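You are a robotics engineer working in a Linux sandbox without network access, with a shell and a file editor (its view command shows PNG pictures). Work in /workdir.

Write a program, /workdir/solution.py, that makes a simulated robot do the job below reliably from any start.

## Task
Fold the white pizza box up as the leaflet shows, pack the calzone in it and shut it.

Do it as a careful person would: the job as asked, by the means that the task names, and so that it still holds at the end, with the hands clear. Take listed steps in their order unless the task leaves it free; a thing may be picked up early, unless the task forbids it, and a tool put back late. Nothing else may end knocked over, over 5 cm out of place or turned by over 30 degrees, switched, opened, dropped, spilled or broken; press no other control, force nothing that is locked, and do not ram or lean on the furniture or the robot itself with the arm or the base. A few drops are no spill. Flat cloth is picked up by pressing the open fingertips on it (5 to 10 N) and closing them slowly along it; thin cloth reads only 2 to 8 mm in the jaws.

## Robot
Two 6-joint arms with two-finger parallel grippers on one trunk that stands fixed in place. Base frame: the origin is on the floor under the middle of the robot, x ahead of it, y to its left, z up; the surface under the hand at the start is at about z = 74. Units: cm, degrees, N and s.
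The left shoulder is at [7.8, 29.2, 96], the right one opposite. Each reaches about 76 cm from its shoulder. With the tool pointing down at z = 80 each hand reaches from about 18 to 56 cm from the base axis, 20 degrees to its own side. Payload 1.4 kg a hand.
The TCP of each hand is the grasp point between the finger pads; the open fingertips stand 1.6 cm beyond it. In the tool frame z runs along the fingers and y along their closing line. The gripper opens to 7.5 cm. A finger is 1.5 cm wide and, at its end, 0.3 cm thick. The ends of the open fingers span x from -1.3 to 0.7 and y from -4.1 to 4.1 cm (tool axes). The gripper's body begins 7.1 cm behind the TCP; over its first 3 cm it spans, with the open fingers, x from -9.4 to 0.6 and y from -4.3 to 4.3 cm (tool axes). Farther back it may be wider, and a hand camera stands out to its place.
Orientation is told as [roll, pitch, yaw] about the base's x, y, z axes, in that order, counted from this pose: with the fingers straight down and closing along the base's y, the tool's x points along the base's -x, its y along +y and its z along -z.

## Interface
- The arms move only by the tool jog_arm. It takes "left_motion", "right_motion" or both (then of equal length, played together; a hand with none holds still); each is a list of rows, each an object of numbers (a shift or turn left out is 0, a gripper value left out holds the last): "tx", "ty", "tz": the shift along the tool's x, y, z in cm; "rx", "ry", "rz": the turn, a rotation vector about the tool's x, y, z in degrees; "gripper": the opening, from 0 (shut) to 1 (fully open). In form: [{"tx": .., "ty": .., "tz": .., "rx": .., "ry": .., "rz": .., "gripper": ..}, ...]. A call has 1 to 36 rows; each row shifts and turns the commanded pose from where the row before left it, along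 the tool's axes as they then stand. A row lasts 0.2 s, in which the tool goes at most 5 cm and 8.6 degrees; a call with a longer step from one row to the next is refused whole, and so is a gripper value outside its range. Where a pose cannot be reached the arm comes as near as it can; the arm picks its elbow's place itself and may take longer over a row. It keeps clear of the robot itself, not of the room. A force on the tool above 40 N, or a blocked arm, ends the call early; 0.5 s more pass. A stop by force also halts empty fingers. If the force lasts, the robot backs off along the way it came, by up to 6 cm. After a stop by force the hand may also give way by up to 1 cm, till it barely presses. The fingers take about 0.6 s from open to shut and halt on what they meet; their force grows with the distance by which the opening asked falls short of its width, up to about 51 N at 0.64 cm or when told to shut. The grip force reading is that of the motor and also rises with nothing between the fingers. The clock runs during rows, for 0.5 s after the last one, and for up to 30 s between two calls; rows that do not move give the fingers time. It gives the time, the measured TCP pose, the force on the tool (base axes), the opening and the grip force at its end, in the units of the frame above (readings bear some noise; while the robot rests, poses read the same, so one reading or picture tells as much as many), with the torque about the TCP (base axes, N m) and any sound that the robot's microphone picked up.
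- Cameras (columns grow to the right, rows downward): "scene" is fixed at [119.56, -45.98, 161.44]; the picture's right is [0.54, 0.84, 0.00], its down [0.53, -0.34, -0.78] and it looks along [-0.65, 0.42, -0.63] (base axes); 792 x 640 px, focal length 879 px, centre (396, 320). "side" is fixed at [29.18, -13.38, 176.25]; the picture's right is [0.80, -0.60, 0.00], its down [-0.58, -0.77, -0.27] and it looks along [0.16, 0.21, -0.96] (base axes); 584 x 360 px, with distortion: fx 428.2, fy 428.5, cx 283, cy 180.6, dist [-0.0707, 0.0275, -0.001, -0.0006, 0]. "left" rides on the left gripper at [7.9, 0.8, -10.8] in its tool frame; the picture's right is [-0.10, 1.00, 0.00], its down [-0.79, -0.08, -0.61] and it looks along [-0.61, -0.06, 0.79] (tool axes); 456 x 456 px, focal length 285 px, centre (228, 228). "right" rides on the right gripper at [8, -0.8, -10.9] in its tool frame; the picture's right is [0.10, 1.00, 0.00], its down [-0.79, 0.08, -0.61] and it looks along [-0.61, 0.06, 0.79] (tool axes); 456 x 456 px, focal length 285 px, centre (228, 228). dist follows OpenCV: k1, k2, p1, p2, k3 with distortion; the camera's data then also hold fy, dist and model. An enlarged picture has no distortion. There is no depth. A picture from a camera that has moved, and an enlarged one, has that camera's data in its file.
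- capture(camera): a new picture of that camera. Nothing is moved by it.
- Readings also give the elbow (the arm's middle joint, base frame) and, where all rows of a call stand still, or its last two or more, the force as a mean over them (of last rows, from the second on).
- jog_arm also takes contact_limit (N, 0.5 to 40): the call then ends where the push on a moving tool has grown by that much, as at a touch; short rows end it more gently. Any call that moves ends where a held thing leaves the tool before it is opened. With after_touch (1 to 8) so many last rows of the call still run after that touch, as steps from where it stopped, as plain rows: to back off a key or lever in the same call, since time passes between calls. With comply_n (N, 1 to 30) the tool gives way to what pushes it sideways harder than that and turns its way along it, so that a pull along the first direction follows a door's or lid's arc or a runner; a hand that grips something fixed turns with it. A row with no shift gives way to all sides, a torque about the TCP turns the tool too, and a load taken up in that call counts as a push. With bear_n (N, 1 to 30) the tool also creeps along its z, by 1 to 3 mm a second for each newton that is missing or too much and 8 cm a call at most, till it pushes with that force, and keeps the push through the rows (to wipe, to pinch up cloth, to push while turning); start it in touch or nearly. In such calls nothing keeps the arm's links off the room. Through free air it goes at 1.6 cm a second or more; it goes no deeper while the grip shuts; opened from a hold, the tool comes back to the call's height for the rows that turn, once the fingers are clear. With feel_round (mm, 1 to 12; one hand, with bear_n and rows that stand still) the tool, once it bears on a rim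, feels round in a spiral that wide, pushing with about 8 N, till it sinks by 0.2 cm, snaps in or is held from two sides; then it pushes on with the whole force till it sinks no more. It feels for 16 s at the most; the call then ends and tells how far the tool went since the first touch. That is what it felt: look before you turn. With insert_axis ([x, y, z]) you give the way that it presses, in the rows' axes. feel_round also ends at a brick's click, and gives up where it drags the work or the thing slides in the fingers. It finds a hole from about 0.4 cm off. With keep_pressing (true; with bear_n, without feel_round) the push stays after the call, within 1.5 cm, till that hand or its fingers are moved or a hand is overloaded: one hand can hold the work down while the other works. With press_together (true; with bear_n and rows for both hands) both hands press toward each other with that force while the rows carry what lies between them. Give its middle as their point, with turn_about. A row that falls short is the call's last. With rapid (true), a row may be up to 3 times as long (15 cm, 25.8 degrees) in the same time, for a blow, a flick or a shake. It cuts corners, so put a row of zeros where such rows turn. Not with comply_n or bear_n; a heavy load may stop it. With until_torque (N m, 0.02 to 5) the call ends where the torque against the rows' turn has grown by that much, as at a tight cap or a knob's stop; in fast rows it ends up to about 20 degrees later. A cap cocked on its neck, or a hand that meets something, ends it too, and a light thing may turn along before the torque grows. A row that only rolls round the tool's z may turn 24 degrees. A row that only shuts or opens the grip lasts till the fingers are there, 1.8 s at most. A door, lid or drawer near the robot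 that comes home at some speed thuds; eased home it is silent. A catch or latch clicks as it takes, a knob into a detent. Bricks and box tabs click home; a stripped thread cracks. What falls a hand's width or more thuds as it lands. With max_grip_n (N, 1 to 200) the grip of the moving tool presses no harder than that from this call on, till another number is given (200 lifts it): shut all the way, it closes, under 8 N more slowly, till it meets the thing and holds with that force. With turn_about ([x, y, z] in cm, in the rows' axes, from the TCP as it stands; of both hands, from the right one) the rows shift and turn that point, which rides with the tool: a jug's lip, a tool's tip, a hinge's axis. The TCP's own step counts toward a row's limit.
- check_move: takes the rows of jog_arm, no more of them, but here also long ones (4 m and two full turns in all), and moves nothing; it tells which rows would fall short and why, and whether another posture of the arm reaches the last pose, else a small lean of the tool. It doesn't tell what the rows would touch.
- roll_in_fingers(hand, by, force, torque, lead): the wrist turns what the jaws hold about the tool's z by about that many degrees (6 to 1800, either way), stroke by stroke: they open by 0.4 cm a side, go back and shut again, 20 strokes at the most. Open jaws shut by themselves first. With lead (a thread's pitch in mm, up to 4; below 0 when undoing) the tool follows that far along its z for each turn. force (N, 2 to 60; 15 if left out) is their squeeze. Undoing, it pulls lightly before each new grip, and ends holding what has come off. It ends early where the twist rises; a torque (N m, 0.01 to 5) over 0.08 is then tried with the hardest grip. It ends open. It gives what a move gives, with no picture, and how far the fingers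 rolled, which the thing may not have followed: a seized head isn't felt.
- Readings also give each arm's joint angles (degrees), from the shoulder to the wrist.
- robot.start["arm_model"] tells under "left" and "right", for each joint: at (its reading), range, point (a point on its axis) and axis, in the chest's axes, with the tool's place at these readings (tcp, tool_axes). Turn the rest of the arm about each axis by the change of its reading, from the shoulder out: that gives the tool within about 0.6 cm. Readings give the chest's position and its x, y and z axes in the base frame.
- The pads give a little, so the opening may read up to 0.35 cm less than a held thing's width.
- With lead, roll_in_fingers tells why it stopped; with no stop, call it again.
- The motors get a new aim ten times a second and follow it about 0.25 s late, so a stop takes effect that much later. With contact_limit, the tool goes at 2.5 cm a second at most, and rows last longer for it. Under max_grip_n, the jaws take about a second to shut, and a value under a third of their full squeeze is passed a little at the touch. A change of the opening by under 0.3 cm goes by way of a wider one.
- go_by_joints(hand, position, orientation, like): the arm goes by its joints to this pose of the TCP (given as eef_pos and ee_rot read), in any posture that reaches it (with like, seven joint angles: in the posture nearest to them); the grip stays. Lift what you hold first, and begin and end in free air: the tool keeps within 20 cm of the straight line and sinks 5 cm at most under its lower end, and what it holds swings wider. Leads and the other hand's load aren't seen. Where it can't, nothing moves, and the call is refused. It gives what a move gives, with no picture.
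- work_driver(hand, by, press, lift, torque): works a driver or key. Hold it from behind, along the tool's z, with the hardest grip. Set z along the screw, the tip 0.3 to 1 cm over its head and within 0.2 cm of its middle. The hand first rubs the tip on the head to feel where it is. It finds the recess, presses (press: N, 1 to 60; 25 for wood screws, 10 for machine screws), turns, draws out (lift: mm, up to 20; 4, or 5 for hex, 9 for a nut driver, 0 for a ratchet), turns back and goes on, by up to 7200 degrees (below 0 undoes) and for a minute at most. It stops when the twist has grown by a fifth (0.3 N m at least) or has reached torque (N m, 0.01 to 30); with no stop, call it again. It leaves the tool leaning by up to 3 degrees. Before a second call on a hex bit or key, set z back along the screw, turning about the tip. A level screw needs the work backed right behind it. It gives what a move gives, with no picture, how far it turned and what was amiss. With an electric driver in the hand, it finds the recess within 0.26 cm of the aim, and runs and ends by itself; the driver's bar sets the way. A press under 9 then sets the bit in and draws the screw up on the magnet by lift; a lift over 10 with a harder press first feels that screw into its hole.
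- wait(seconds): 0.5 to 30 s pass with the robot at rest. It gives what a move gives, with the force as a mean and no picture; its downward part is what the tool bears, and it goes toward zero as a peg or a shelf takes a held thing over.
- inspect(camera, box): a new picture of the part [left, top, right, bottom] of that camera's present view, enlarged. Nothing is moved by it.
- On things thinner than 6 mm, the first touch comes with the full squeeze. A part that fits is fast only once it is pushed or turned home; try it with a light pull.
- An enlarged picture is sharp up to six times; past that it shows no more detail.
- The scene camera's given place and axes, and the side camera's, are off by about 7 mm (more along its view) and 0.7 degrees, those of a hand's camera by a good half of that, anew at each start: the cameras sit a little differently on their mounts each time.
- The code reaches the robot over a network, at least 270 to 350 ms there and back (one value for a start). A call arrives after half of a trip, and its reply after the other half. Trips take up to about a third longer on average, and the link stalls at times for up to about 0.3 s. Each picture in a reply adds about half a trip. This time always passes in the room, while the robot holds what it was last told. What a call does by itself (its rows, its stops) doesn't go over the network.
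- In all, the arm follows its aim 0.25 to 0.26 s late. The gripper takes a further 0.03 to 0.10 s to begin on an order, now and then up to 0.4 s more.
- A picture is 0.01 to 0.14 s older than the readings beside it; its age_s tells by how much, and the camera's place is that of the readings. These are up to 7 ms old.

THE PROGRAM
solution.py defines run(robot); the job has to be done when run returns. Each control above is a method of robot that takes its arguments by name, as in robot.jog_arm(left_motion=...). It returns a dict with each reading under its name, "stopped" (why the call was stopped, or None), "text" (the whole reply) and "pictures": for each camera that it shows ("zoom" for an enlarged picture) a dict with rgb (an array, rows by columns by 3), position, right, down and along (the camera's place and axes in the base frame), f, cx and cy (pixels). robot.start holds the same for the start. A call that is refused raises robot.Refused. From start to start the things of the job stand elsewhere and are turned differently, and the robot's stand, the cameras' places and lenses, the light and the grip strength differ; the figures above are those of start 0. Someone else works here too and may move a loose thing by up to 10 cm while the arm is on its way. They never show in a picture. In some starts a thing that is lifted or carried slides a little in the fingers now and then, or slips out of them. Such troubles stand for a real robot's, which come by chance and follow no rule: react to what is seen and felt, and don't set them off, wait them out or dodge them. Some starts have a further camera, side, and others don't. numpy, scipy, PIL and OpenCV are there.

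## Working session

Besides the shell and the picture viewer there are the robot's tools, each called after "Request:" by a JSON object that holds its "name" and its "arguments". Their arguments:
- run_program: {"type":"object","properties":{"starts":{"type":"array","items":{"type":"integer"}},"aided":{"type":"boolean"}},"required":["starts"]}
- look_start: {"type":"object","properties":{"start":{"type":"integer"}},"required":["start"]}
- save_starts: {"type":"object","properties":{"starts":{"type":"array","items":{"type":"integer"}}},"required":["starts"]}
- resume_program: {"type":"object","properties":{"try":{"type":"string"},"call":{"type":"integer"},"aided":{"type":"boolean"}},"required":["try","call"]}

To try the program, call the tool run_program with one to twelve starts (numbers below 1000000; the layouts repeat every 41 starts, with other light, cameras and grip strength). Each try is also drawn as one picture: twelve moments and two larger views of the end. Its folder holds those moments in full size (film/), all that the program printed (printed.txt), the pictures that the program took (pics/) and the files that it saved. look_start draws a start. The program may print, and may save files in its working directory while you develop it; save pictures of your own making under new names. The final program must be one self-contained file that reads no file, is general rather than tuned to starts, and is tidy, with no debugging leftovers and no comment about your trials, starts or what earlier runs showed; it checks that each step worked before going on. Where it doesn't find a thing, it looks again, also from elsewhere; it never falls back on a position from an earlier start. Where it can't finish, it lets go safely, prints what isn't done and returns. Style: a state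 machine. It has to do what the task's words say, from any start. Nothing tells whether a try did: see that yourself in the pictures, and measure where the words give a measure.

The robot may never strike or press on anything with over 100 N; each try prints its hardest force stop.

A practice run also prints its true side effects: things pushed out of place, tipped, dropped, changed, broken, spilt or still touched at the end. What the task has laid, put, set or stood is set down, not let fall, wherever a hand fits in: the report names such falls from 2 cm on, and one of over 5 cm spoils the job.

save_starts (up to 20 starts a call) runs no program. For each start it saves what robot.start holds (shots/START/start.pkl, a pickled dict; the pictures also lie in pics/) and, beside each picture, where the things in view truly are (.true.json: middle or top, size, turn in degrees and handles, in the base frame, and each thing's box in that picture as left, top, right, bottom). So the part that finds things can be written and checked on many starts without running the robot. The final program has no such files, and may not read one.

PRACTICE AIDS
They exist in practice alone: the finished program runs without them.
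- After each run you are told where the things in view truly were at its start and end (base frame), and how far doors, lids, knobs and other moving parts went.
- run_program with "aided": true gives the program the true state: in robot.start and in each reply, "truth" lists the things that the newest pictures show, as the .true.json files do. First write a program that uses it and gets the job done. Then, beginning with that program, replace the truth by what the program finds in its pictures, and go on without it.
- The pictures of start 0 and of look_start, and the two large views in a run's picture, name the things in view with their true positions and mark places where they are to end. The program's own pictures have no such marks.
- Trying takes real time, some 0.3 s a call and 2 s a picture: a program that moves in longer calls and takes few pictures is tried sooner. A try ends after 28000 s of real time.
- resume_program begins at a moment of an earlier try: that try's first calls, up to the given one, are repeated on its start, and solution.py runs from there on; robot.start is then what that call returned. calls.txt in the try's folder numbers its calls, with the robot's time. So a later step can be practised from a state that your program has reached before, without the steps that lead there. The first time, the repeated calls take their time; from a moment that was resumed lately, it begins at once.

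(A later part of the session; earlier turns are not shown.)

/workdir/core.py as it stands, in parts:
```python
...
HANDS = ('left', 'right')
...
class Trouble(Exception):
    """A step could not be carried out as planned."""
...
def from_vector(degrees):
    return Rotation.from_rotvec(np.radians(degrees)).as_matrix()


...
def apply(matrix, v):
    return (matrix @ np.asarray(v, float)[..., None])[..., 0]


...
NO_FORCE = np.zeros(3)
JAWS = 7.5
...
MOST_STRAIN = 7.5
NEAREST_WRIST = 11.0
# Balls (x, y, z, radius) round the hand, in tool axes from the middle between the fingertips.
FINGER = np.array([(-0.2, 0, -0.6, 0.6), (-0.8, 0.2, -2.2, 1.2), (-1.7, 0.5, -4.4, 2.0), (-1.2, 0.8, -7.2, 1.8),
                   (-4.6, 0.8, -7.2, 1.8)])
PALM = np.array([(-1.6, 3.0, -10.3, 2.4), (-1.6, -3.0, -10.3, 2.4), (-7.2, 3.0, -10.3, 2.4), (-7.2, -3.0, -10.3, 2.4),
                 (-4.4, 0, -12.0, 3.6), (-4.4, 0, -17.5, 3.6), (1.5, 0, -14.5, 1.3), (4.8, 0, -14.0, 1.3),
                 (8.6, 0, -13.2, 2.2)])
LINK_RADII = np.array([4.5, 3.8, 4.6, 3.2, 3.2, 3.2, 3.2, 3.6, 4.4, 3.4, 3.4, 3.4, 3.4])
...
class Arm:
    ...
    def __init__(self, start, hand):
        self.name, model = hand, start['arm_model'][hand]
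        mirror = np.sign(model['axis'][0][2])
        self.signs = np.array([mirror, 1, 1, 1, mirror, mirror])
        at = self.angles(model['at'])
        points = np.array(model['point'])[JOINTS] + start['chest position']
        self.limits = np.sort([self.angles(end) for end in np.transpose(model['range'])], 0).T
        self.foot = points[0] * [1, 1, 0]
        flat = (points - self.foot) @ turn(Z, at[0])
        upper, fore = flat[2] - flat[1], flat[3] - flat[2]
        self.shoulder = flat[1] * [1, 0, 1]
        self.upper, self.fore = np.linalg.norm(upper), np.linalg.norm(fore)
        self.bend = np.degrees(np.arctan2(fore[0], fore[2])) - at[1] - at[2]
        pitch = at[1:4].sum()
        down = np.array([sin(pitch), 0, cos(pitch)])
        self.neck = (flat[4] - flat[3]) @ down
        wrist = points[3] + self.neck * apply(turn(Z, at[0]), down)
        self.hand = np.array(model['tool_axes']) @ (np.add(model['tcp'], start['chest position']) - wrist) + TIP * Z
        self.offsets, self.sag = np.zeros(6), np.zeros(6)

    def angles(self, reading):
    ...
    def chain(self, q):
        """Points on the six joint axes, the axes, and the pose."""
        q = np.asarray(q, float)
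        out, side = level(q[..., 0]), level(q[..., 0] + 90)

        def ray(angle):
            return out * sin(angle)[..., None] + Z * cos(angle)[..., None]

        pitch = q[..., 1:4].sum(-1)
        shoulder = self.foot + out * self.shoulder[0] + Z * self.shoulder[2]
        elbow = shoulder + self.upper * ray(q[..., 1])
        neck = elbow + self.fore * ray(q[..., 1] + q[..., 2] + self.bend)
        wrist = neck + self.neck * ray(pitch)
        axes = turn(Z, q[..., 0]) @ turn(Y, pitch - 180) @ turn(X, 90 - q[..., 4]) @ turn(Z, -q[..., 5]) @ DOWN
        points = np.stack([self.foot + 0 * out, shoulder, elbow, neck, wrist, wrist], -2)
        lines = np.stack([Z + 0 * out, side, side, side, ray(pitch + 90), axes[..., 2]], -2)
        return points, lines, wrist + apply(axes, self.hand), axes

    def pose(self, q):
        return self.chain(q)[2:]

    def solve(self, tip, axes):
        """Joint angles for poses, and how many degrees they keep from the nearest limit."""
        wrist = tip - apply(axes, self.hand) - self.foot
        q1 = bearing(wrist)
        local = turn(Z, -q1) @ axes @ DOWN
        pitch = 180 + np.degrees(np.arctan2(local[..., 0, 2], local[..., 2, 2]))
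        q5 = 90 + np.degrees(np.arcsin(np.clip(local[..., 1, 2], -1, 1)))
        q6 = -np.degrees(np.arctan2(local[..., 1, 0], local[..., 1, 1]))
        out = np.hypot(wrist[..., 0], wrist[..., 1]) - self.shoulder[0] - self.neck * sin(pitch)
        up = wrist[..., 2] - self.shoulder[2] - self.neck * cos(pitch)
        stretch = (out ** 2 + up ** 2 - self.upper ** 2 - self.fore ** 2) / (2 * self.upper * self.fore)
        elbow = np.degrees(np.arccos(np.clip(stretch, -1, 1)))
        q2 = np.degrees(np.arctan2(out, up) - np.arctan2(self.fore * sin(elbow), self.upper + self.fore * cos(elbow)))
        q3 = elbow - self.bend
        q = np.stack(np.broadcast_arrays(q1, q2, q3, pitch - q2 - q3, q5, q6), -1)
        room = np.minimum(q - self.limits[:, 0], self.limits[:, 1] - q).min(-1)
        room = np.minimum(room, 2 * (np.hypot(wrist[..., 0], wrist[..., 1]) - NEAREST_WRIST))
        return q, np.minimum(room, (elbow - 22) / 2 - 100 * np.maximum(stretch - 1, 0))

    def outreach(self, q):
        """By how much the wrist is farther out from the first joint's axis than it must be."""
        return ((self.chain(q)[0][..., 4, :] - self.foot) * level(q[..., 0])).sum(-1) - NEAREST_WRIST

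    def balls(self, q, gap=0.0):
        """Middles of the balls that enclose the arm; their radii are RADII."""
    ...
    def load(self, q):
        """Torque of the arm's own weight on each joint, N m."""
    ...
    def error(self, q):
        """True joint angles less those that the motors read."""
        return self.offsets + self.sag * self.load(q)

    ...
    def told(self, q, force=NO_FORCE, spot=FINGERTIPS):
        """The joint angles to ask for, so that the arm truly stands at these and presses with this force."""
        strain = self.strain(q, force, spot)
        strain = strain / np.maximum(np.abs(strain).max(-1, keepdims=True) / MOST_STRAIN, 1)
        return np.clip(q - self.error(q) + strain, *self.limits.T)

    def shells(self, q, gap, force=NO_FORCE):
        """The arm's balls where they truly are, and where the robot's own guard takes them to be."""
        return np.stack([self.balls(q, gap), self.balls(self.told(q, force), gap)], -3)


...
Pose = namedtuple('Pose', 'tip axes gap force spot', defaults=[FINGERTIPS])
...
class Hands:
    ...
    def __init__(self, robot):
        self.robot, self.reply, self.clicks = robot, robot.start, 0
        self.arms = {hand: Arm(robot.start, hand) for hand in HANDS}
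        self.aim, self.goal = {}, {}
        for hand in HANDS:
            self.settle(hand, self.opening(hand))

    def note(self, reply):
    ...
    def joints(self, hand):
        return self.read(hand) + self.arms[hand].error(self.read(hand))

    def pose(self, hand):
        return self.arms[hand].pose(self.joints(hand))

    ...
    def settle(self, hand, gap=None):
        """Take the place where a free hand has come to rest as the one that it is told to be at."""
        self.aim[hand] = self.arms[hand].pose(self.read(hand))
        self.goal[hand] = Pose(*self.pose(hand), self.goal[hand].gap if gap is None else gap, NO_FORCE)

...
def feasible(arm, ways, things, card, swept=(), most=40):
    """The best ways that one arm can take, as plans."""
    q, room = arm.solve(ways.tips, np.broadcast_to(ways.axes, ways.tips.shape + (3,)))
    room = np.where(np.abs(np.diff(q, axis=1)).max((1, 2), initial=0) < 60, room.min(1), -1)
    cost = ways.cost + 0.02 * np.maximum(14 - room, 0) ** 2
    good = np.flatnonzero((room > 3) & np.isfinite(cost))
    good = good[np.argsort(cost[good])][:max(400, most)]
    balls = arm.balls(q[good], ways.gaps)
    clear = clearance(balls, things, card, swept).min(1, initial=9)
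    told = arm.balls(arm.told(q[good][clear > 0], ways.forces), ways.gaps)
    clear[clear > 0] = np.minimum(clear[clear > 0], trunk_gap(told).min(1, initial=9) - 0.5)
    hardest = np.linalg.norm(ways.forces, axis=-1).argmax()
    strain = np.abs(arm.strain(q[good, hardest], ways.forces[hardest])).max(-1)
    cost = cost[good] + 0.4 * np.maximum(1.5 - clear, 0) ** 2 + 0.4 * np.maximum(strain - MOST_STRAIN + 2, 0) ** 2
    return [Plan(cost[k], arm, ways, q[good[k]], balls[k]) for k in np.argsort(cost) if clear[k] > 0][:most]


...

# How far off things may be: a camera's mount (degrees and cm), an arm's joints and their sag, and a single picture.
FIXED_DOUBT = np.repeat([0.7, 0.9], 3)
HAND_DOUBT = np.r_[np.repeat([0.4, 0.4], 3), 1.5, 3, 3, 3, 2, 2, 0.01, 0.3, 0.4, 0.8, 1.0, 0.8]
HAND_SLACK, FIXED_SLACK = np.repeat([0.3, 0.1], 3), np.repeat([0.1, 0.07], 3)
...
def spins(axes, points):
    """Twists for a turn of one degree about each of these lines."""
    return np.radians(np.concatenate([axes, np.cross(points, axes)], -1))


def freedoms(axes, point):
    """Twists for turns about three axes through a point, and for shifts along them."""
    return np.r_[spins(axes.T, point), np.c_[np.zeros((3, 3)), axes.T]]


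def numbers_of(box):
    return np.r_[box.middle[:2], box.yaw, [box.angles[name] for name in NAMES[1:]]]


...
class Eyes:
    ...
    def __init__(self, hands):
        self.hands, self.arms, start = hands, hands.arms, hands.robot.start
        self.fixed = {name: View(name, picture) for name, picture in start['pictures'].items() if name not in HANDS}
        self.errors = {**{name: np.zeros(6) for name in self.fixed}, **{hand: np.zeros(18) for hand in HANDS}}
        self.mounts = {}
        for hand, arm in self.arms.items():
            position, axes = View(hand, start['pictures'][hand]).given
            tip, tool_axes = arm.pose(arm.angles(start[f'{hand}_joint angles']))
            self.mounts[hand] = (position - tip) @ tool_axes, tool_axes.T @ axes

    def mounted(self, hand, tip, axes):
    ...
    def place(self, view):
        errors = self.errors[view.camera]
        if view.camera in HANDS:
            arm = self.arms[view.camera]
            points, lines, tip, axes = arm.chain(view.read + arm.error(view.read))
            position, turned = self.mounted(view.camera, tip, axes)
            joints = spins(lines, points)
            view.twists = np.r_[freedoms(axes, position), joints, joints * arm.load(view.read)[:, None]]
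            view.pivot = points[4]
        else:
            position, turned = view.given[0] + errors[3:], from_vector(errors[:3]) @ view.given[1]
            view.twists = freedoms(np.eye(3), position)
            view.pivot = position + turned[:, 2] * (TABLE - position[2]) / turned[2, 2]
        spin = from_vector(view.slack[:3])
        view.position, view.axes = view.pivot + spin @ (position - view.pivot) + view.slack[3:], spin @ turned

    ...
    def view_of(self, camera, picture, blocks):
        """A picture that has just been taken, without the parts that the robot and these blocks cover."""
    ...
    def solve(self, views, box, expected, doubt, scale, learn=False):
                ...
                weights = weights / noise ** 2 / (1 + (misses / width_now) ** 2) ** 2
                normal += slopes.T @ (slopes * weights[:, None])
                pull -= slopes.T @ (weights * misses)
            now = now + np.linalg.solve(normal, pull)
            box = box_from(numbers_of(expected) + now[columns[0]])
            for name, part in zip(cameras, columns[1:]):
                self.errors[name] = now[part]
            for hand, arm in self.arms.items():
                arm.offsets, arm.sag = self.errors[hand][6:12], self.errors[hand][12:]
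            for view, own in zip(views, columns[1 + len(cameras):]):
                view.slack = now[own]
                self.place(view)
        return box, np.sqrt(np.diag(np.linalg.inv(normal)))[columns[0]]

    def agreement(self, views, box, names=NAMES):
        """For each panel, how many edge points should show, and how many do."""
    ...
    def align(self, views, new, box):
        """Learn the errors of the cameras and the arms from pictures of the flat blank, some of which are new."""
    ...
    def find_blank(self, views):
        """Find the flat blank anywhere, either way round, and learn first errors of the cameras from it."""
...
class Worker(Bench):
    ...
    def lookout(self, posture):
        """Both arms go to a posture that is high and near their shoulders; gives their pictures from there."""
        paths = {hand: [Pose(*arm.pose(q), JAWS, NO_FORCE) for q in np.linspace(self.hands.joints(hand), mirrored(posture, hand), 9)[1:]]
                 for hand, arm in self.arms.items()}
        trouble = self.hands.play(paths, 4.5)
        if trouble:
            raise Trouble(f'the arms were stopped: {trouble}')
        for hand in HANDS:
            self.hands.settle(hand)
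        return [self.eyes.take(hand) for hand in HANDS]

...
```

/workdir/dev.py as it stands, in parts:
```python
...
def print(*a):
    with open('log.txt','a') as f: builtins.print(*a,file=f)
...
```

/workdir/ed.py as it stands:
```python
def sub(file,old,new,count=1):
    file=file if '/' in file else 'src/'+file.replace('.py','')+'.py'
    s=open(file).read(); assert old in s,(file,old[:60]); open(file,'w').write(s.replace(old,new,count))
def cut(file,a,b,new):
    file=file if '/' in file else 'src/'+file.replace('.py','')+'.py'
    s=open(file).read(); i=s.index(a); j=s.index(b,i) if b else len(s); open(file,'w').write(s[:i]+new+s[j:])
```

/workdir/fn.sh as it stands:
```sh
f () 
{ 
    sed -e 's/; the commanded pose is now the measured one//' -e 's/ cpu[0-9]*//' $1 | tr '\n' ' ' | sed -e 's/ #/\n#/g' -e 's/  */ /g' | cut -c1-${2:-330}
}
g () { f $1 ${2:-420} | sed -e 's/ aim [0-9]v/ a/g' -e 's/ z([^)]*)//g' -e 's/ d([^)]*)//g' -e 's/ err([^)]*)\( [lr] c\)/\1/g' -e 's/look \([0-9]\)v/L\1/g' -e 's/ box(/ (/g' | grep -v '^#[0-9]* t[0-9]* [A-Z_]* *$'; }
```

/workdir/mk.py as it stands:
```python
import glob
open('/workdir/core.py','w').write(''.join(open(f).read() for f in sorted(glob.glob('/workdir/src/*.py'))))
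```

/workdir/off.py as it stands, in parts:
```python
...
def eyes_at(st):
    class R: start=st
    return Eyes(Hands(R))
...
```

```bash
cd /workdir && cp -r src src_094 && cat > /tmp/p.py <<'E'
from ed import *
sub('b_arm',"NEAREST_WRIST = 11.0\n","""NEAREST_WRIST = 11.0
# How an arm stands beyond what its motors read: its turn and shift as a whole (degrees, cm) and its joints' offsets;
# the turn and shift that go with a degree's offset of each wrist joint; and the joints' sag, in degrees per N m.
USUAL_ERRORS = np.array([-0.07, -0.92, -0.1, 0.15, 0.03, -0.14, 0, 0.14, 0.35, 0, 0, 0])
WRIST_COUPLING = np.array([(0, 0, 0, 0.42, 0, -0.05), (0.05, 0.04, 0.24, 0, 0.16, 0), (0, 0, 0, 0, -0.07, 0)])
SAG = np.array([0, 0.05, -0.03, 0.56, 1.05, 0.6])
""")
sub('b_arm',"""        self.offsets, self.sag = np.zeros(6), np.zeros(6)
""","""        self.pivot = self.foot + Z * 90
        self.turned, self.shift, self.offsets = np.eye(3), np.zeros(3), np.zeros(6)

    def adopt(self, errors):
        \"\"\"Take the arm to err by this much more than usual.\"\"\"
        stand, self.offsets = np.split(USUAL_ERRORS + errors, 2)
        stand = stand + self.offsets[3:] @ WRIST_COUPLING
        self.turned = from_vector(stand[:3])
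        self.shift = self.pivot + stand[3:] - self.turned @ self.pivot

    def nominal(self, points):
        \"\"\"Where points of the arm would be if it stood as its model says.\"\"\"
        return (points - self.shift) @ self.turned
""")
sub('b_arm',"        return points, lines, wrist + apply(axes, self.hand), axes\n","""        tip = wrist + apply(axes, self.hand)
        return points @ self.turned.T + self.shift, lines @ self.turned.T, tip @ self.turned.T + self.shift, self.turned @ axes
""")
sub('b_arm',"        wrist = tip - apply(axes, self.hand) - self.foot\n","        axes = self.turned.T @ axes\n        wrist = self.nominal(tip) - apply(axes, self.hand) - self.foot\n")
sub('b_arm',"((self.chain(q)[0][..., 4, :] - self.foot)","((self.nominal(self.chain(q)[0][..., 4, :]) - self.foot)")
sub('b_arm',"self.offsets + self.sag * self.load(q)","self.offsets + SAG * self.load(q)")
sub('b_arm',"""    def shells(self, q, gap, force=NO_FORCE):
        \"\"\"The arm's balls where they truly are, and where the robot's own guard takes them to be.\"\"\"
        return np.stack([self.balls(q, gap), self.balls(self.told(q, force), gap)], -3)
""","""    def guarded(self, q, gap, force):
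        \"\"\"The arm's balls where the robot's own guard takes them to be.\"\"\"
        return self.nominal(self.balls(self.told(q, force), gap))

    def shells(self, q, gap, force=NO_FORCE):
        \"\"\"The arm's balls where they truly are and where they are taken to be.\"\"\"
        return np.stack([self.balls(q, gap), self.guarded(q, gap, force)], -3)
""")
sub('e_plan',"arm.balls(arm.told(q[good][clear > 0], ways.forces), ways.gaps)","arm.guarded(q[good][clear > 0], ways.gaps, ways.forces)")
sub('i_eyes',"an arm's joints and their sag,","an arm's stand and its joints,")
sub('i_eyes',"HAND_DOUBT = np.r_[np.repeat([0.4, 0.4], 3), 1.5, 3, 3, 3, 2, 2, 0.01, 0.3, 0.4, 0.8, 1.0, 0.8]","HAND_DOUBT = np.array([0.3, 0.3, 0.5, 0.35, 0.25, 0.45, 0.12, 0.3, 0.2, 0.12, 0.15, 0.08, 0.15, 0.25, 0.15, 2.5, 1.6, 2.3])")
sub('i_eyes',"""            joints = spins(lines, points)
            view.twists = np.r_[freedoms(axes, position), joints, joints * arm.load(view.read)[:, None]]
""","""            stand, joints = freedoms(np.eye(3), arm.pivot), spins(lines, points)
            view.twists = np.r_[freedoms(axes, position), stand, joints[:3], joints[3:] + WRIST_COUPLING @ stand]
""")
sub('i_eyes',"arm.offsets, arm.sag = self.errors[hand][6:12], self.errors[hand][12:]","arm.adopt(self.errors[hand][6:])",2)
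sub('i_eyes',"""            self.mounts[hand] = (position - tip) @ tool_axes, tool_axes.T @ axes
""","""            self.mounts[hand] = (position - tip) @ tool_axes, tool_axes.T @ axes
""")
sub('j_work',"""        paths = {hand: [Pose(*arm.pose(q), JAWS, NO_FORCE)""","""        for hand in HANDS:
            self.hands.settle(hand)
        paths = {hand: [Pose(*arm.pose(q), JAWS, NO_FORCE)""")
sub('j_work',"""            raise Trouble(f'the arms were stopped: {trouble}')
        for hand in HANDS:
            self.hands.settle(hand)
""","""            raise Trouble(f'the arms were stopped: {trouble}')
""")
E
python3 /tmp/p.py 2>&1 || PYTHONPATH=. python3 /tmp/p.py; python3 mk.py; grep -n "\.sag\|\.foot" core.py | head -20; cat > t45.py <<'E'
from replay import *
import sys
C=pickle.load(open('/tmp/cals.pkl','rb'))
for n in sys.argv[1:]:
    st,a,b,true=C[n]; e=eyes_at(st)
    def mk(tp):
        t,p=tp; e.hands.reply=t['reply']; return e.view_of(t['camera'],p,t['blocks'])
    views=[mk(t) for t in a]
    box=e.find_blank(views); g0=(numbers_of(box)-true)[:3]
    for t in b:
        views.append(mk(t)); box=e.align(views,views[-1:],box)
    ag=[e.agreement([v],box) for v in views]
    print(n,g0,(numbers_of(box)-true)[:3],'min share',min(s.sum()/d.sum() for d,s in ag).round(2),'slack',np.std([v.slack for v in views if v.camera in HANDS],0),e.errors['left'][-3:],e.errors['right'][-3:],flush=True)
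E
time (python3 t45.py 231 207 & python3 t45.py 142 214; wait)
```

```text
130:        self.foot = points[0] * [1, 1, 0]
131:        flat = (points - self.foot) @ turn(Z, at[0])
141:        self.pivot = self.foot + Z * 90
168:        shoulder = self.foot + out * self.shoulder[0] + Z * self.shoulder[2]
173:        points = np.stack([self.foot + 0 * out, shoulder, elbow, neck, wrist, wrist], -2)
184:        wrist = self.nominal(tip) - apply(axes, self.hand) - self.foot
203:        return ((self.nominal(self.chain(q)[0][..., 4, :]) - self.foot) * level(q[..., 0])).sum(-1) - NEAREST_WRIST
1296:    return Block(calzone.foot + Z * 1.5, turn(Z, calzone.yaw), np.array([6.2, 2.8, 1.5]))
1305:    tips = calzone.foot + level(calzone.yaw) * place[:, None] + Z * low[:, None] + axes[..., 2] * [0.8, 0.8, 0]
1316:    tips = spots[:, None] + apply(rolls, grip.tip - calzone.foot)
2396:        return self.see_calzone(views, calzone.foot, 2) or calzone
2410:        if np.abs((calzone.foot - self.box.middle) @ self.box.axes).max() < 4.5:
2424:        seen = self.see_calzone([view], calzone.foot, 4)
2425:        if seen is None or np.linalg.norm(seen.foot - calzone.foot) > 3.5 or abs(wrap(seen.yaw - calzone.yaw, 180)) > 20:
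2427:        calzone = Lie(seen.foot, calzone.yaw + wrap(seen.yaw - calzone.yaw, 180) / 2)
231 [0.07 0.34 0.4 ] [0.04 0.2  0.25] min share 0.83 slack [0.15 0.13 0.11 0.03 0.02 0.02] [ 2.13 -1.96  0.33] [-6.16 -0.46  2.81]
142 [0.02 0.01 0.23] [-0.01  0.02  0.31] min share 0.87 slack [0.1  0.1  0.08 0.02 0.02 0.02] [ 2.76  0.29 -0.08] [-4.72 -0.11 -5.41]
214 [ 0.06 -0.24  0.1 ] [0.01 0.03 0.16] min share 0.85 slack [0.12 0.12 0.12 0.03 0.02 0.02] [1.96 2.14 3.76] [-5.67  0.32 -1.15]
207 [-0.2  -0.27 -0.4 ] [-0.    0.1  -0.05] min share 0.8 slack [0.1  0.11 0.09 0.02 0.02 0.02] [ 3.51  0.6  -2.33] [-3.06 -3.07  4.39]
real	0m57.721s
user	1m51.166s
sys	0m1.795s
```

```bash
cd /workdir; . ./fn.sh; g runs/094_start226/log.txt 300 | tail -16; grep -n shut_lid runs/094_start226/trace.txt | cut -c1-230 | sed -n 1,75p
```

```text
#753 t1402 FOLD_WINGS a l c0.8 L5 (43.4 -6.2 19.9) rlw=0
#767 t1429 FOLD_WINGS a l c3.0 L4 (43.4 -6.2 19.9) rlw=17
#779 t1451 FOLD_WINGS a l c2.7 L4 (43.2 -6.6 21.9) rlw=30
#791 t1474 FOLD_WINGS a r c0.5 a l c0.4 L4 (43.2 -6.6 21.8) rlw=96
#828 t1550 RAISE_LID goal (43.2 -0.6 9.8) 1s carry a r c0.0 L4 (43.3 -0.9 9.5) a r c0.3 a l c0.0 L4 (42.9 -0.7 11.4) bw=13 l=-3 llw=94
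#854 t1608 PACK calzone (66.9 -17.3 75.2 -25.3) ([66.9, -17.8, 76.7], 153.0) calzone (66.9 -17.3 75.2 -25.3) ([66.9, -17.8, 76.7], 153.0) calzone (68.1 -18.2 75.2 -22.5) ([66.9, -17.8, 76.7], 153.0)
#874 t1641 PACK calzone (42.8 -1.6 74.3 -15.5) ([42.3, -1.7, 75.8], 163.0) calzone (42.8 -1.6 74.3 -15.5) ([42.3, -1.7, 75.8], 163.0)
#878 t1641 SHUT_LID a r c0.7 a l c0.6 Trouble while shutting the lid: the flap does not go in behind the front wall
#955 t1720 RECOVER L4 (42.4 0.3 11.6) bw=52 l=50 lf=67
#960 t1723 SHUT_LID a r c0.9 a l c0.7 Trouble while shutting the lid: a wing has caught on a side wall
#984 t1752 RECOVER L4 Ebw-23 BAD (43.3 -0.5 6.5) bw=73
#989 t1755 SHUT_LID a r c1.2 a l c1.5 Trouble while shutting the lid: a wing has caught on a side wall
#1016 t1785 RECOVER L4 Ebw-17 BAD (44.0 -1.2 2.7) bw=68
#1021 t1788 SHUT_LID a r c1.1 a l c1.2 Trouble while shutting the lid: a wing has caught on a side wall
#1045 t1816 RECOVER L4 Ebw-20 BAD (44.8 -2.2 -2.3) bw=71 llw=92
#1050 t1819 SHUT_LID a r c1.3 a l c1.1 Trouble while shutting the lid: a wing has caught on a side wall STOPPED END t1850 calls 1076 pics 443 
423:882 shut_lid r goal(-0.0 -12.6 3.1) lag(0.1 0.0 -0.2) rot(-0 0 -0) f(0 0 0) w0.00 | b(0.2 -0.1 0.4) 
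424:884 shut_lid r goal(-0.0 -9.7 3.1) lag(0.1 0.0 0.0) rot(-0 -1 -0) f(0 0 0) w0.00 | b(0.2 -0.1 0.4) 
425:891 shut_lid l goal(0.0 35.2 1.1) lag(0.1 -0.1 -0.1) rot(0 -0 -0) f(0 0 0) w0.00 | b(0.1 0.0 0.5) 
426:893 shut_lid l goal(0.0 31.0 1.1) lag(0.0 0.1 0.2) rot(1 -0 0) f(0 0 0) w0.00 | b(0.1 0.0 0.5) 
427:895 shut_lid l goal(0.0 29.7 4.5) lag(-0.3 0.0 -0.0) rot(1 0 -0) f(-0 -0 1) w0.00 | bw20 l-1 b(0.0 -0.1 0.2) 
428:897 shut_lid l goal(0.0 28.0 8.0) lag(0.0 0.2 0.1) rot(1 -0 0) f(-1 -0 2) w0.00 | bw28 l2 b(-0.1 -0.0 0.5) 
429:899 shut_lid l goal(0.0 25.8 11.2) lag(0.2 0.1 -0.1) rot(1 -0 0) f(-1 1 2) w0.00 | bw36 l4 b(-0.1 -0.0 0.8) 
430:901 shut_lid l goal(0.0 22.9 14.0) lag(0.0 -0.0 0.2) rot(1 -0 -0) f(-0 1 2) w0.00 | bw43 l7 b(-0.1 -0.0 0.8) 
431:903 shut_lid l goal(0.0 19.7 16.3) lag(0.0 -0.1 -0.0) rot(1 -0 -0) f(-1 1 2) w0.00 | bw52 l9 b(-0.1 -0.0 0.9) 
432:905 shut_lid l goal(0.0 16.4 17.9) lag(0.1 -0.0 0.1) rot(1 -0 0) f(-1 0 2) w0.00 | bw62 b(-0.1 -0.0 0.9) 
433:907 shut_lid l goal(0.0 13.2 18.8) lag(0.1 0.0 -0.3) rot(1 0 0) f(-0 0 2) w0.00 | bw71 b(-0.2 -0.0 1.2) tilt1 
434:909 shut_lid l goal(0.0 10.0 19.2) lag(-0.1 -0.1 -0.1) rot(1 0 -0) f(0 -1 0) w0.00 | bw82 b(-0.1 -0.1 0.9) 
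435:911 shut_lid l goal(0.0 7.5 19.1) lag(0.2 -0.0 0.0) rot(0 0 0) f(0 -1 -0) w0.00 | bw89 b(-0.1 -0.1 0.9) 
436:913 shut_lid l goal(0.0 5.1 18.6) lag(0.1 -0.2 0.0) rot(0 0 -0) f(0 -1 -1) w0.00 | l17 b(-0.1 -0.1 0.9) 
437:915 shut_lid l goal(0.0 2.7 17.6) lag(0.1 -0.2 0.1) rot(0 0 0) f(1 -2 -1) w0.00 | l28 b(-0.1 -0.1 0.9) 
438:917 shut_lid l goal(0.0 0.6 16.2) lag(0.0 -0.0 0.1) rot(0 0 0) f(1 -2 -2) w0.00 | l39 b(-0.1 -0.1 0.9) 
439:919 shut_lid l goal(0.0 -1.2 14.5) lag(0.1 -0.1 0.1) rot(0 -0 0) f(1 -2 -2) w0.00 | l48 b(-0.1 -0.1 0.9) 
440:921 shut_lid l goal(0.0 -2.6 12.5) lag(0.1 -0.0 0.1) rot(0 0 0) f(1 -2 -2) w0.00 | l59 b(-0.1 -0.1 0.9) 
441:923 shut_lid l goal(0.0 -3.2 11.5) lag(0.1 -0.0 0.0) rot(0 0 -0) f(1 -2 -2) w0.00 | l64 b(-0.1 -0.1 0.9) 
442:925 shut_lid r goal(-0.1 -11.5 8.4) lag(0.4 0.1 1.0) rot(-0 -1 0) f(0 0 0) w0.00 | b(-0.1 -0.1 0.8) 
443:927 shut_lid l goal(0.0 -3.2 11.5) lag(0.0 -0.0 0.1) rot(0 0 -0) f(0 -1 -1) w0.00 r goal(-0.1 -10.0 8.4) lag(0.3 -0.2 0.6) rot(-0 -1 0) f(-0 0 0) w0.00 | b(-0.1 -0.1 0.8) 
444:929 shut_lid l goal(0.0 -3.2 11.5) lag(0.1 0.0 0.1) rot(0 0 -0) f(-0 -0 -1) w0.00 r goal(-0.1 -10.0 8.4) lag(0.2 0.0 0.3) rot(-0 -1 0) f(-0 -0 2) w0.00 | lf60 b(-0.1 -0.1 0.8) 
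445:931 shut_lid l goal(0.0 -3.2 11.5) lag(-0.1 -0.1 0.1) rot(0 0 -0) f(-0 -0 -1) w0.00 r goal(-0.1 -9.3 7.7) lag(0.2 0.2 -0.3) rot(-0 -1 1) f(-0 1 3) w0.00 | lf63 b(-0.1 -0.1 0.9) 
446:933 shut_lid l goal(0.0 -3.2 11.5) lag(-0.1 -0.1 0.1) rot(0 0 -0) f(-0 -0 -1) w0.00 r goal(-0.1 -8.5 7.1) lag(0.0 0.2 -0.1) rot(-0 -1 0) f(0 3 2) w0.00 | lf77 b(0.0 -0.1 1.5) 
447:935 shut_lid l goal(0.0 -3.2 11.5) lag(-0.1 -0.1 0.0) rot(0 0 -0) f(-0 -1 -2) w0.00 r goal(-0.1 -7.6 6.7) lag(0.0 -0.2 0.1) rot(-0 -1 -0) f(1 4 2) w0.00 | lf96 b(0.0 -0.1 1.5) 
448:937 shut_lid l goal(0.0 -3.2 11.5) lag(-0.1 -0.1 0.0) rot(0 0 -0) f(-0 -1 -2) w0.00 r goal(-0.1 -6.8 6.6) lag(0.0 0.1 0.1) rot(-0 -1 0) f(0 4 2) w0.00 | lf104 b(0.0 -0.1 1.5) 
449:939 shut_lid l goal(0.0 -3.5 10.8) lag(-0.1 -0.3 -0.4) rot(0 0 -0) f(-0 -2 -2) w0.00 r goal(-0.1 -7.1 6.0) lag(-0.1 -0.2 -0.2) rot(-0 -0 0) f(0 4 3) w0.00 | lf105 b(0.1 -0.1 1.5) 
450:941 shut_lid l goal(0.0 -3.7 10.2) lag(-0.2 0.1 -0.4) rot(1 1 -0) f(0 -3 -4) w0.00 r goal(-0.1 -7.2 5.4) lag(-0.1 -0.3 0.1) rot(-0 -0 0) f(0 3 2) w0.00 | l67 lf110 b(0.2 -0.5 1.5) 
451:943 shut_lid l goal(0.0 -3.9 9.5) lag(-0.1 0.3 -0.6) rot(1 1 0) f(0 -3 -5) w0.00 r goal(-0.1 -7.4 4.7) lag(-0.0 -0.2 0.1) rot(-0 -0 0) f(0 2 3) w0.00 | l70 b(0.1 -0.7 0.8) 
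452:945 shut_lid l goal(0.0 -3.9 9.5) lag(-0.1 0.3 -0.5) rot(1 1 0) f(0 -4 -5) w0.00 r goal(-0.1 -7.4 4.7) lag(0.1 -0.1 0.2) rot(-0 -1 0) f(-0 2 4) w0.00 | b(0.1 -0.7 0.9) 
453:947 shut_lid l goal(0.0 -3.9 9.5) lag(-0.1 0.4 -0.5) rot(1 1 0) f(0 -3 -6) w0.00 r goal(-0.1 -7.4 4.7) lag(0.1 -0.1 0.2) rot(-0 -1 0) f(-0 2 4) w0.00 | b(0.1 -0.7 0.9) 
454:949 shut_lid l goal(0.0 -4.1 8.9) lag(0.1 -0.1 1.0) rot(-1 -0 0) f(0 -3 -8) w0.00 r goal(-0.1 -7.4 4.7) lag(0.1 -0.1 -0.0) rot(-0 -1 0) f(-0 1 5) w0.00 | bw87 l83 lf118 b(-0.0 -0.4 0.6) 
455:951 shut_lid l goal(0.0 -4.1 8.9) lag(0.5 -0.8 1.6) rot(-2 -1 -0) f(-1 -1 -5) w0.00 r goal(-0.1 -7.4 4.7) lag(0.1 -0.1 -0.1) rot(-1 -1 0) f(-0 1 5) w0.00 | l86 lf109 b(-0.3 0.2 0.5) 
456:953 shut_lid l goal(0.0 -4.1 8.9) lag(0.5 -0.8 1.5) rot(-2 -1 -0) f(-1 -0 -3) w0.00 r goal(-0.1 -7.4 4.7) lag(0.1 -0.1 -0.2) rot(-1 -1 0) f(-0 1 4) w0.00 | b(-0.3 0.2 0.6) 
457:955 shut_lid l goal(0.0 35.7 9.1) lag(0.0 0.2 0.1) rot(-0 0 0) f(0 0 0) w0.00 | bw52 l50 b(-0.3 1.2 0.6) 
459:964 shut_lid r goal(-0.0 -12.9 3.1) lag(-0.1 0.2 -0.5) rot(-0 0 0) f(0 0 0) w0.00 | lf67 b(0.2 0.2 0.4) 
460:966 shut_lid r goal(-0.0 -10.0 3.1) lag(0.1 -0.0 0.1) rot(0 -0 0) f(0 0 0) w0.00 | b(0.2 0.2 0.4) 
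461:970 shut_lid l goal(-0.0 13.1 18.0) lag(-0.2 0.1 -0.8) rot(0 1 -0) f(0 0 0) w0.00 | b(-0.0 0.2 0.2) 
462:972 shut_lid l goal(-0.0 10.1 18.0) lag(0.5 0.1 0.2) rot(0 -0 -0) f(0 0 0) w0.00 | b(-0.0 0.2 0.2) 
463:974 shut_lid l goal(-0.0 6.9 17.9) lag(0.4 0.3 0.3) rot(0 -1 0) f(-0 -1 -0) w0.00 | bw60 l53 b(-0.0 0.2 0.2) 
464:976 shut_lid l goal(-0.0 3.7 17.1) lag(0.2 0.0 0.1) rot(-0 -0 -0) f(0 0 0) w0.00 | bw66 l57 b(-0.1 -0.1 0.2) 
465:978 shut_lid l goal(-0.0 0.8 15.9) lag(-0.8 -0.3 -2.0) rot(2 1 -1) f(1 1 0) w0.00 | lbe93 b(0.8 -0.8 -4.5) tilt6 
466:980 shut_lid l goal(-0.0 0.8 15.9) lag(-0.5 0.3 -1.2) rot(2 1 -0) f(0 -3 -3) w0.00 | bw72 lbe98 b(0.8 -1.0 -4.6) 
467:982 shut_lid l goal(-0.0 0.8 15.9) lag(-0.5 0.6 -1.1) rot(2 1 -0) f(-0 -2 -3) w0.00 | lbe101 b(0.8 -1.0 -4.6) 
468:984 shut_lid l goal(-0.0 13.6 26.0) lag(0.1 0.4 0.6) rot(-1 -1 0) f(0 0 0) w0.00 | l50 llw93 lbe89 b(0.8 -0.9 -4.6) 
470:993 shut_lid r goal(-0.0 -13.0 3.1) lag(-0.3 0.2 -0.5) rot(-0 1 0) f(0 0 0) w0.00 | bw51 b(0.1 0.2 0.6) 
471:995 shut_lid r goal(-0.0 -10.1 3.1) lag(0.3 -0.1 -0.0) rot(-0 -0 0) f(0 0 0) w0.00 | b(0.1 0.2 0.6) 
472:1002 shut_lid l goal(-0.0 13.5 18.0) lag(0.1 -0.1 -0.3) rot(0 1 0) f(0 0 0) w0.00 | b(0.1 -0.0 0.9) 
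473:1004 shut_lid l goal(-0.0 10.5 18.0) lag(0.2 0.2 0.1) rot(-0 -0 0) f(0 0 0) w0.00 | b(0.1 -0.0 0.9) 
474:1006 shut_lid l goal(-0.0 7.3 18.0) lag(0.2 0.4 0.1) rot(0 -0 0) f(-0 -1 -0) w0.00 | bw59 l53 b(0.1 -0.0 0.9) 
475:1008 shut_lid l goal(-0.0 4.2 17.4) lag(0.3 -0.1 0.3) rot(-0 -0 -0) f(-0 1 0) w0.00 | bw65 l57 b(0.1 -0.0 0.9) 
476:1010 shut_lid l goal(-0.0 1.2 16.2) lag(-0.9 0.0 -1.8) rot(2 2 -1) f(-0 1 0) w0.00 | lbe92 b(1.0 -0.8 -5.0) tilt6 
477:1012 shut_lid l goal(-0.0 1.2 16.2) lag(-0.9 0.1 -1.7) rot(2 2 -1) f(0 -2 -3) w0.00 | bw67 lbe97 b(1.0 -0.8 -5.0) tilt6 
478:1014 shut_lid l goal(-0.0 1.2 16.2) lag(-0.9 0.3 -1.3) rot(2 2 -1) f(0 -2 -3) w0.00 | lbe101 rlw94 b(1.2 -0.9 -5.0) tilt5 
479:1016 shut_lid l goal(-0.0 14.0 26.0) lag(0.1 0.4 0.5) rot(-0 -1 -0) f(0 0 0) w0.00 | l50 lbe89 b(0.6 -1.0 -3.0) 
481:1025 shut_lid r goal(-0.0 -13.0 3.1) lag(-0.3 -0.0 -0.8) rot(-0 1 -0) f(0 0 0) w0.00 | bw51 b(0.1 0.2 0.6) 
482:1027 shut_lid r goal(-0.0 -10.1 3.1) lag(0.3 -0.0 0.2) rot(-0 -0 -0) f(0 0 0) w0.00 | b(0.1 0.2 0.6) 
483:1031 shut_lid l goal(-0.0 13.2 17.9) lag(-0.0 0.1 -0.2) rot(0 0 0) f(0 0 0) w0.00 | b(0.1 0.1 0.9) 
484:1033 shut_lid l goal(-0.0 10.2 17.9) lag(0.1 -0.1 0.2) rot(-0 0 0) f(0 0 0) w0.00 | b(0.1 0.1 0.9) 
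485:1035 shut_lid l goal(-0.0 7.1 17.8) lag(0.3 0.3 0.3) rot(0 -0 0) f(-0 -1 -0) w0.00 | bw60 l53 b(0.1 0.1 0.9) 
486:1037 shut_lid l goal(-0.0 4.1 17.2) lag(0.1 -0.1 0.3) rot(0 -0 0) f(0 -0 0) w0.00 | bw65 l57 b(0.1 0.1 0.9) 
487:1039 shut_lid l goal(-0.0 1.2 16.1) lag(-1.1 -1.2 -1.1) rot(-0 2 -1) f(-0 0 1) w0.00 | lbe92 b(1.1 -0.7 -4.7) tilt2 
488:1041 shut_lid l goal(-0.0 1.2 16.1) lag(-1.0 -0.1 -1.0) rot(0 2 -1) f(0 -3 -2) w0.00 | bw70 lbe96 b(1.1 -1.0 -5.0) 
489:1043 shut_lid l goal(-0.0 1.2 16.1) lag(-1.0 0.0 -0.9) rot(1 2 -1) f(-0 -3 -3) w0.00 | lbe98 b(1.1 -1.0 -5.0) 
490:1045 shut_lid l goal(-0.0 13.7 25.9) lag(-0.3 0.0 0.5) rot(-0 -0 -0) f(0 0 0) w0.00 | l50 lbe89 b(0.9 -0.9 -4.2) 
492:1054 shut_lid r goal(-0.0 -12.7 3.1) lag(-0.2 0.1 -0.3) rot(-0 1 -0) f(0 0 0) w0.00 | bw51 b(-0.1 0.1 -0.3) 
493:1056 shut_lid r goal(-0.0 -9.8 3.1) lag(0.2 -0.0 0.2) rot(-0 -1 0) f(0 0 0) w0.00 | b(-0.1 0.1 -0.3) 
494:1060 shut_lid l goal(-0.0 13.6 18.0) lag(-0.1 -0.1 -0.5) rot(0 1 0) f(0 0 0) w0.00 | b(-0.1 0.0 0.4) 
495:1062 shut_lid l goal(-0.0 10.6 18.0) lag(0.1 0.0 0.3) rot(0 -0 -0) f(0 0 0) w0.00 | b(-0.1 0.0 0.4) 
496:1064 shut_lid l goal(-0.0 7.4 17.9) lag(0.4 0.3 0.4) rot(1 -1 0) f(-0 -1 -0) w0.00 | bw59 l53 b(-0.1 0.0 0.4) 
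497:1066 shut_lid l goal(-0.0 7.4 17.9) lag(0.2 0.2 0.3) rot(0 -1 -0) f(0 -0 0) w0.00 | b(-0.1 0.0 0.4) 
498:1068 shut_lid l goal(-0.0 4.2 17.3) lag(0.0 -0.1 0.1) rot(0 -0 -0) f(-0 1 1) w0.00 | bw65 l56 b(-0.1 0.0 0.4) 
499:1070 shut_lid l goal(-0.0 1.3 16.1) lag(-1.1 -0.7 -1.6) rot(1 2 -2) f(-0 0 1) w0.00 | lbe91 b(1.0 -0.6 -4.7) tilt4 
500:1072 shut_lid l goal(-0.0 1.3 16.1) lag(-1.3 -0.2 -1.6) rot(2 3 -2) f(0 -3 -2) w0.00 | bw67 llw91 lbe95 b(1.1 -0.7 -5.7) tilt4 
501:1074 shut_lid l goal(-0.0 1.3 16.1) lag(-1.3 -0.1 -1.4) rot(1 3 -1) f(0 -3 -3) w0.00 | lbe98 b(1.1 -0.7 -5.7) tilt4 
```

```bash
cd /workdir && . ./fn.sh; for s in 214 207; do g runs/094_start$s/log.txt 420 | grep -A1 PACK; grep ' pack ' runs/094_start$s/trace.txt | cut -c1-230; done
```

```text
#976 t1968 PACK calzone None ([60.4, -15.1, 76.7], 172.0) calzone (60.3 -13.7 75.2 -8.9) ([60.4, -15.1, 76.7], 172.0) calzone (60.3 -13.7 75.2 -8.9) ([60.4, -15.1, 76.7], 172.0) calzone (59.6 -14.1 75.2 -23.4) ([60.4, -15.1, 76.7], 172.0)
#1001 t2010 PACK calzone (45.3 22.1 74.3 -41.7) ([46.3, 19.7, 75.8], 144.0) calzone (45.3 22.1 74.3 -41.7) ([46.3, 19.7, 75.8], 144.0) calzone (45.2 21.4 74.3 -38.0) ([46.3, 19.7, 75.8], 144.0)
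#1020 t2040 PACK calzone (45.9 20.3 74.3 62.3) ([46.4, 19.4, 75.6], -121.0) calzone (45.9 20.3 74.3 62.3) ([46.4, 19.4, 75.6], -121.0)
#1024 t2040 SHUT_LID goal (45.5 11.7 163.6) 4s carry a err(5.5 -5.7 -14.7) BAD l c0.0 Trouble while shutting the lid: the box is not as it was
990 pack l goal(-28.6 14.6 5.8) lag(0.3 0.0 -0.2) rot(-0 -1 0) f(0 0 0) w7.46 | bw12 l-3 llw94 rlw97 b(0.0 -0.1 0.1) cz[60.4, -15.1, 76.7] 172.0 tip(57.7 -13.6 80.0) 
992 pack l goal(-29.8 14.1 3.1) lag(0.1 -0.3 -0.0) rot(0 -0 0) f(0 0 0) w7.46 | b(0.0 -0.1 0.1) cz[60.4, -15.1, 76.7] 172.0 tip(58.5 -14.3 77.1) 
994 pack l goal(-29.8 14.1 3.1) lag(-0.2 -0.0 0.5) rot(0 1 -0) f(0 0 -2) w4.87 | b(0.0 -0.1 0.1) cz[60.4, -15.3, 76.7] 173.0 tip(58.6 -13.9 76.6) 
996 pack l goal(-26.6 15.4 10.3) lag(-0.4 -0.1 1.2) rot(-0 2 0) f(0 0 0) w4.81 | b(0.0 -0.1 0.1) cz[56.7, -13.6, 80.5] -180.0 tip(55.3 -12.3 83.1) 
999 pack l goal(0.9 0.1 2.0) lag(0.5 0.5 -2.8) rot(1 -2 -0) f(0 0 0) w4.63 | bw14 b(7.2 -0.1 15.4) cz[50.9, 16.4, 80.8] 160.0 tip(49.5 18.2 78.8) 
1001 pack l goal(0.9 0.1 11.5) lag(-0.0 0.1 -0.1) rot(-0 -1 -0) f(0 0 0) w7.50 | b(7.1 -0.2 15.4) cz[46.3, 19.7, 75.8] 144.0 tip(48.9 18.4 85.6) 
1009 pack l goal(5.6 0.7 3.6) lag(0.1 0.2 -0.2) rot(0 0 0) f(0 0 0) w7.50 | b(7.1 -0.2 15.4) cz[46.3, 19.7, 75.8] 144.0 tip(45.4 21.5 77.9) 
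1011 pack l goal(5.6 0.7 0.6) lag(0.1 -0.1 -0.1) rot(0 0 0) f(0 0 0) w7.50 | b(7.1 -0.2 15.4) cz[46.3, 19.7, 75.8] 144.0 tip(45.2 21.3 74.7) 
1013 pack l goal(5.6 0.7 0.6) lag(-0.1 -0.3 0.3) rot(-0 0 0) f(0 0 -2) w5.39 | b(7.1 -0.2 15.6) cz[46.5, 19.9, 75.8] 144.0 tip(44.9 21.3 74.3) 
1015 pack l goal(5.6 0.7 8.6) lag(-0.1 -0.3 0.8) rot(-0 1 0) f(0 0 0) w5.39 | b(7.1 -0.2 15.6) cz[46.5, 19.9, 83.2] 144.0 tip(44.9 21.3 81.8) 
1018 pack l goal(0.0 0.0 0.6) lag(1.7 0.6 -1.5) rot(1 -4 -0) f(0 0 0) w5.38 | bw17 b(5.3 -0.2 18.0) tilt53 cz[52.1, 16.5, 77.8] -117.0 tip(51.1 16.8 76.2) 
1020 pack l goal(0.0 0.0 10.1) lag(0.0 -0.2 0.4) rot(-0 0 -0) f(0 0 0) w7.48 | bw12 b(7.9 0.3 14.7) cz[46.4, 19.4, 75.6] -121.0 tip(49.3 17.5 83.8) 
#701 t1377 PACK calzone (70.7 -12.4 75.2 -51.1) ([70.5, -13.7, 76.7], -47.0) calzone (70.7 -12.4 75.2 -51.1) ([70.5, -13.7, 76.7], -47.0) calzone (71.0 -13.3 75.2 -47.8) ([70.5, -13.7, 76.7], -47.0) !! 714 ['stopped in row 5 (right hand): the held thing left the tool']
#717 t1402 PACK calzone (69.7 -11.9 75.2 -47.8) ([69.9, -13.5, 76.7], -48.0) calzone (69.7 -11.9 75.2 -47.8) ([69.9, -13.5, 76.7], -48.0) calzone (70.9 -12.9 75.2 -47.3) ([69.9, -13.5, 76.7], -48.0) !! 730 ['stopped in row 4 (right hand): the held thing left the tool']
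#733 t1420 PACK calzone (69.6 -11.1 75.2 -43.1) ([70.1, -12.9, 76.7], -47.0) calzone (69.6 -11.1 75.2 -43.1) ([70.1, -12.9, 76.7], -47.0) calzone (71.1 -11.9 75.2 -45.9) ([70.1, -12.9, 76.7], -47.0) !! 749 ['stopped in row 6 (right hand): the held thing left the tool']
#752 t1442 PACK calzone (63.8 -11.8 75.2 -43.6) ([63.9, -13.3, 76.7], -42.0) calzone (63.8 -11.8 75.2 -43.1) ([63.9, -13.3, 76.7], -42.0) calzone (64.3 -12.4 75.2 -42.2) ([63.9, -13.3, 76.7], -42.0)
#771 t1468 PACK calzone (43.0 -9.8 74.3 23.4) ([43.4, -9.8, 75.8], 20.0) calzone (43.0 -9.8 74.3 23.4) ([43.4, -9.8, 75.8], 20.0)
#775 t1468 SHUT_LID a err(2.7 0.6 4.5) BAD r c1.7 Trouble while shutting the lid: the box is not as it was
709 pack r goal(20.1 -16.2 4.7) lag(-0.3 -0.1 -0.3) rot(0 1 0) f(0 0 0) w7.49 | bw14 l-3 rlw95 b(-0.4 0.1 0.2) cz[70.5, -13.7, 76.7] -47.0 tip(69.6 -11.6 79.0) 
711 pack r goal(21.0 -17.2 2.1) lag(-0.1 -0.1 -0.1) rot(-0 0 0) f(0 0 0) w7.49 | b(-0.4 0.1 0.2) cz[70.5, -13.7, 76.7] -47.0 tip(70.7 -12.2 76.2) 
713 pack r goal(21.0 -17.2 2.1) lag(-0.0 -0.1 0.5) rot(-0 -1 -0) f(0 0 -2) w4.30 | b(-0.4 0.1 0.2) cz[70.9, -13.4, 76.7] -45.0 tip(70.6 -12.2 75.5) 
715 pack r goal(18.6 -14.5 9.2) lag(-1.1 1.5 5.3) rot(-0 -1 -0) f(0 0 0) w2.94 | b(-0.4 0.1 0.2) cz[69.9, -13.5, 76.7] -48.0 tip(69.0 -11.9 77.9) stopped in row 5 (right hand): the held thing left the tool; the commanded pose is n
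717 pack r goal(18.6 -14.5 9.2) lag(-0.1 0.2 0.7) rot(-0 -0 -0) f(0 0 0) w0.00 | b(-0.4 0.1 0.2) cz[69.9, -13.5, 76.7] -48.0 tip(67.4 -11.3 82.4) 
725 pack r goal(20.2 -15.9 4.5) lag(0.1 -0.4 -0.2) rot(0 -1 -0) f(0 0 0) w7.49 | b(-0.4 0.1 0.2) cz[69.9, -13.5, 76.7] -48.0 tip(69.0 -11.3 78.7) 
727 pack r goal(21.0 -16.9 1.8) lag(0.0 0.1 0.1) rot(0 -0 0) f(0 0 0) w7.49 | b(-0.4 0.1 0.2) cz[69.9, -13.5, 76.7] -48.0 tip(70.5 -12.1 75.7) 
729 pack r goal(21.0 -16.9 1.8) lag(0.1 0.1 0.6) rot(0 -0 -0) f(0 0 -2) w4.90 | b(-0.4 0.1 0.2) cz[70.1, -13.3, 76.7] -46.0 tip(70.5 -12.2 75.2) 
731 pack r goal(18.8 -14.1 9.0) lag(-1.1 2.0 6.2) rot(-0 -1 -0) f(0 0 0) w3.81 | b(-0.4 0.1 0.2) cz[69.7, -13.2, 76.7] -47.0 tip(69.2 -11.9 76.8) stopped in row 4 (right hand): the held thing left the tool; the commanded pose is n
733 pack r goal(18.8 -14.1 9.0) lag(0.2 0.2 1.3) rot(-0 -1 0) f(0 0 0) w0.00 | b(-0.4 0.1 0.2) cz[70.1, -12.9, 76.7] -47.0 tip(67.1 -11.1 81.7) 
742 pack r goal(20.8 -15.1 4.3) lag(-0.5 0.3 -1.6) rot(0 1 -0) f(0 0 0) w7.49 | b(-0.4 0.1 0.2) cz[70.1, -12.9, 76.7] -47.0 tip(70.1 -10.6 79.9) 
744 pack r goal(21.6 -16.2 1.6) lag(0.6 -0.3 1.0) rot(-0 -2 -0) f(0 0 0) w7.49 | b(-0.4 0.1 0.2) cz[70.1, -12.9, 76.7] -47.0 tip(70.0 -11.2 74.6) 
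746 pack r goal(21.6 -16.2 1.6) lag(-0.1 -0.0 0.5) rot(0 -0 -0) f(0 -0 1) w7.49 | b(-0.4 0.1 0.2) cz[70.1, -12.9, 76.7] -47.0 tip(70.7 -11.1 75.2) 
748 pack r goal(21.6 -16.2 1.6) lag(0.1 -0.2 0.9) rot(-0 -1 -0) f(0 -0 -1) w5.21 | b(-0.4 0.1 0.2) cz[69.9, -13.5, 76.7] -42.0 tip(70.4 -11.0 74.8) 
750 pack r goal(19.6 -13.4 8.9) lag(1.0 -0.3 2.4) rot(-1 -3 -0) f(0 0 0) w4.17 | b(-2.7 0.9 -4.5) cz[63.9, -13.3, 76.7] -42.0 tip(66.5 -10.0 80.4) stopped in row 6 (right hand): the held thing left the tool; the commanded pose is 
752 pack r goal(19.6 -13.4 8.9) lag(-0.1 -0.1 0.6) rot(-0 -0 -0) f(0 0 0) w1.71 | b(-2.7 0.9 -4.5) cz[63.9, -13.3, 76.7] -42.0 tip(67.5 -9.6 82.3) 
760 pack r goal(15.2 -13.5 4.6) lag(0.4 -0.3 -0.6) rot(-0 -0 -0) f(0 0 0) w7.49 | b(-2.7 0.9 -4.5) cz[63.9, -13.3, 76.7] -42.0 tip(63.3 -12.1 79.2) 
762 pack r goal(15.8 -14.4 1.8) lag(0.2 -0.1 0.4) rot(-0 -1 -0) f(0 0 0) w7.49 | b(-2.7 0.9 -4.5) cz[63.9, -13.3, 76.7] -42.0 tip(64.5 -12.6 75.3) 
764 pack r goal(15.8 -14.4 1.8) lag(0.6 -0.2 1.2) rot(-1 -1 -1) f(0 0 -2) w5.18 | b(-2.7 0.9 -4.5) cz[63.4, -13.9, 76.7] -41.0 tip(64.1 -12.7 74.5) 
766 pack r goal(14.4 -12.0 9.2) lag(0.4 -0.1 1.3) rot(-1 -1 -0) f(0 0 0) w5.18 | b(-2.7 0.9 -4.5) cz[61.2, -12.7, 84.0] -42.0 tip(61.9 -11.4 81.9) 
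769 pack r goal(0.5 0.0 1.9) lag(-0.0 -0.2 -0.5) rot(-0 0 -0) f(0 0 0) w5.18 | b(-2.7 0.9 -4.5) cz[43.2, -9.7, 77.7] 18.0 tip(44.1 -8.0 76.4) 
771 pack r goal(0.5 0.0 11.4) lag(-0.2 -0.1 -0.3) rot(0 1 -0) f(0 0 0) w7.46 | b(-2.7 0.9 -4.5) cz[43.4, -9.8, 75.8] 20.0 tip(44.3 -8.1 85.7) 
```

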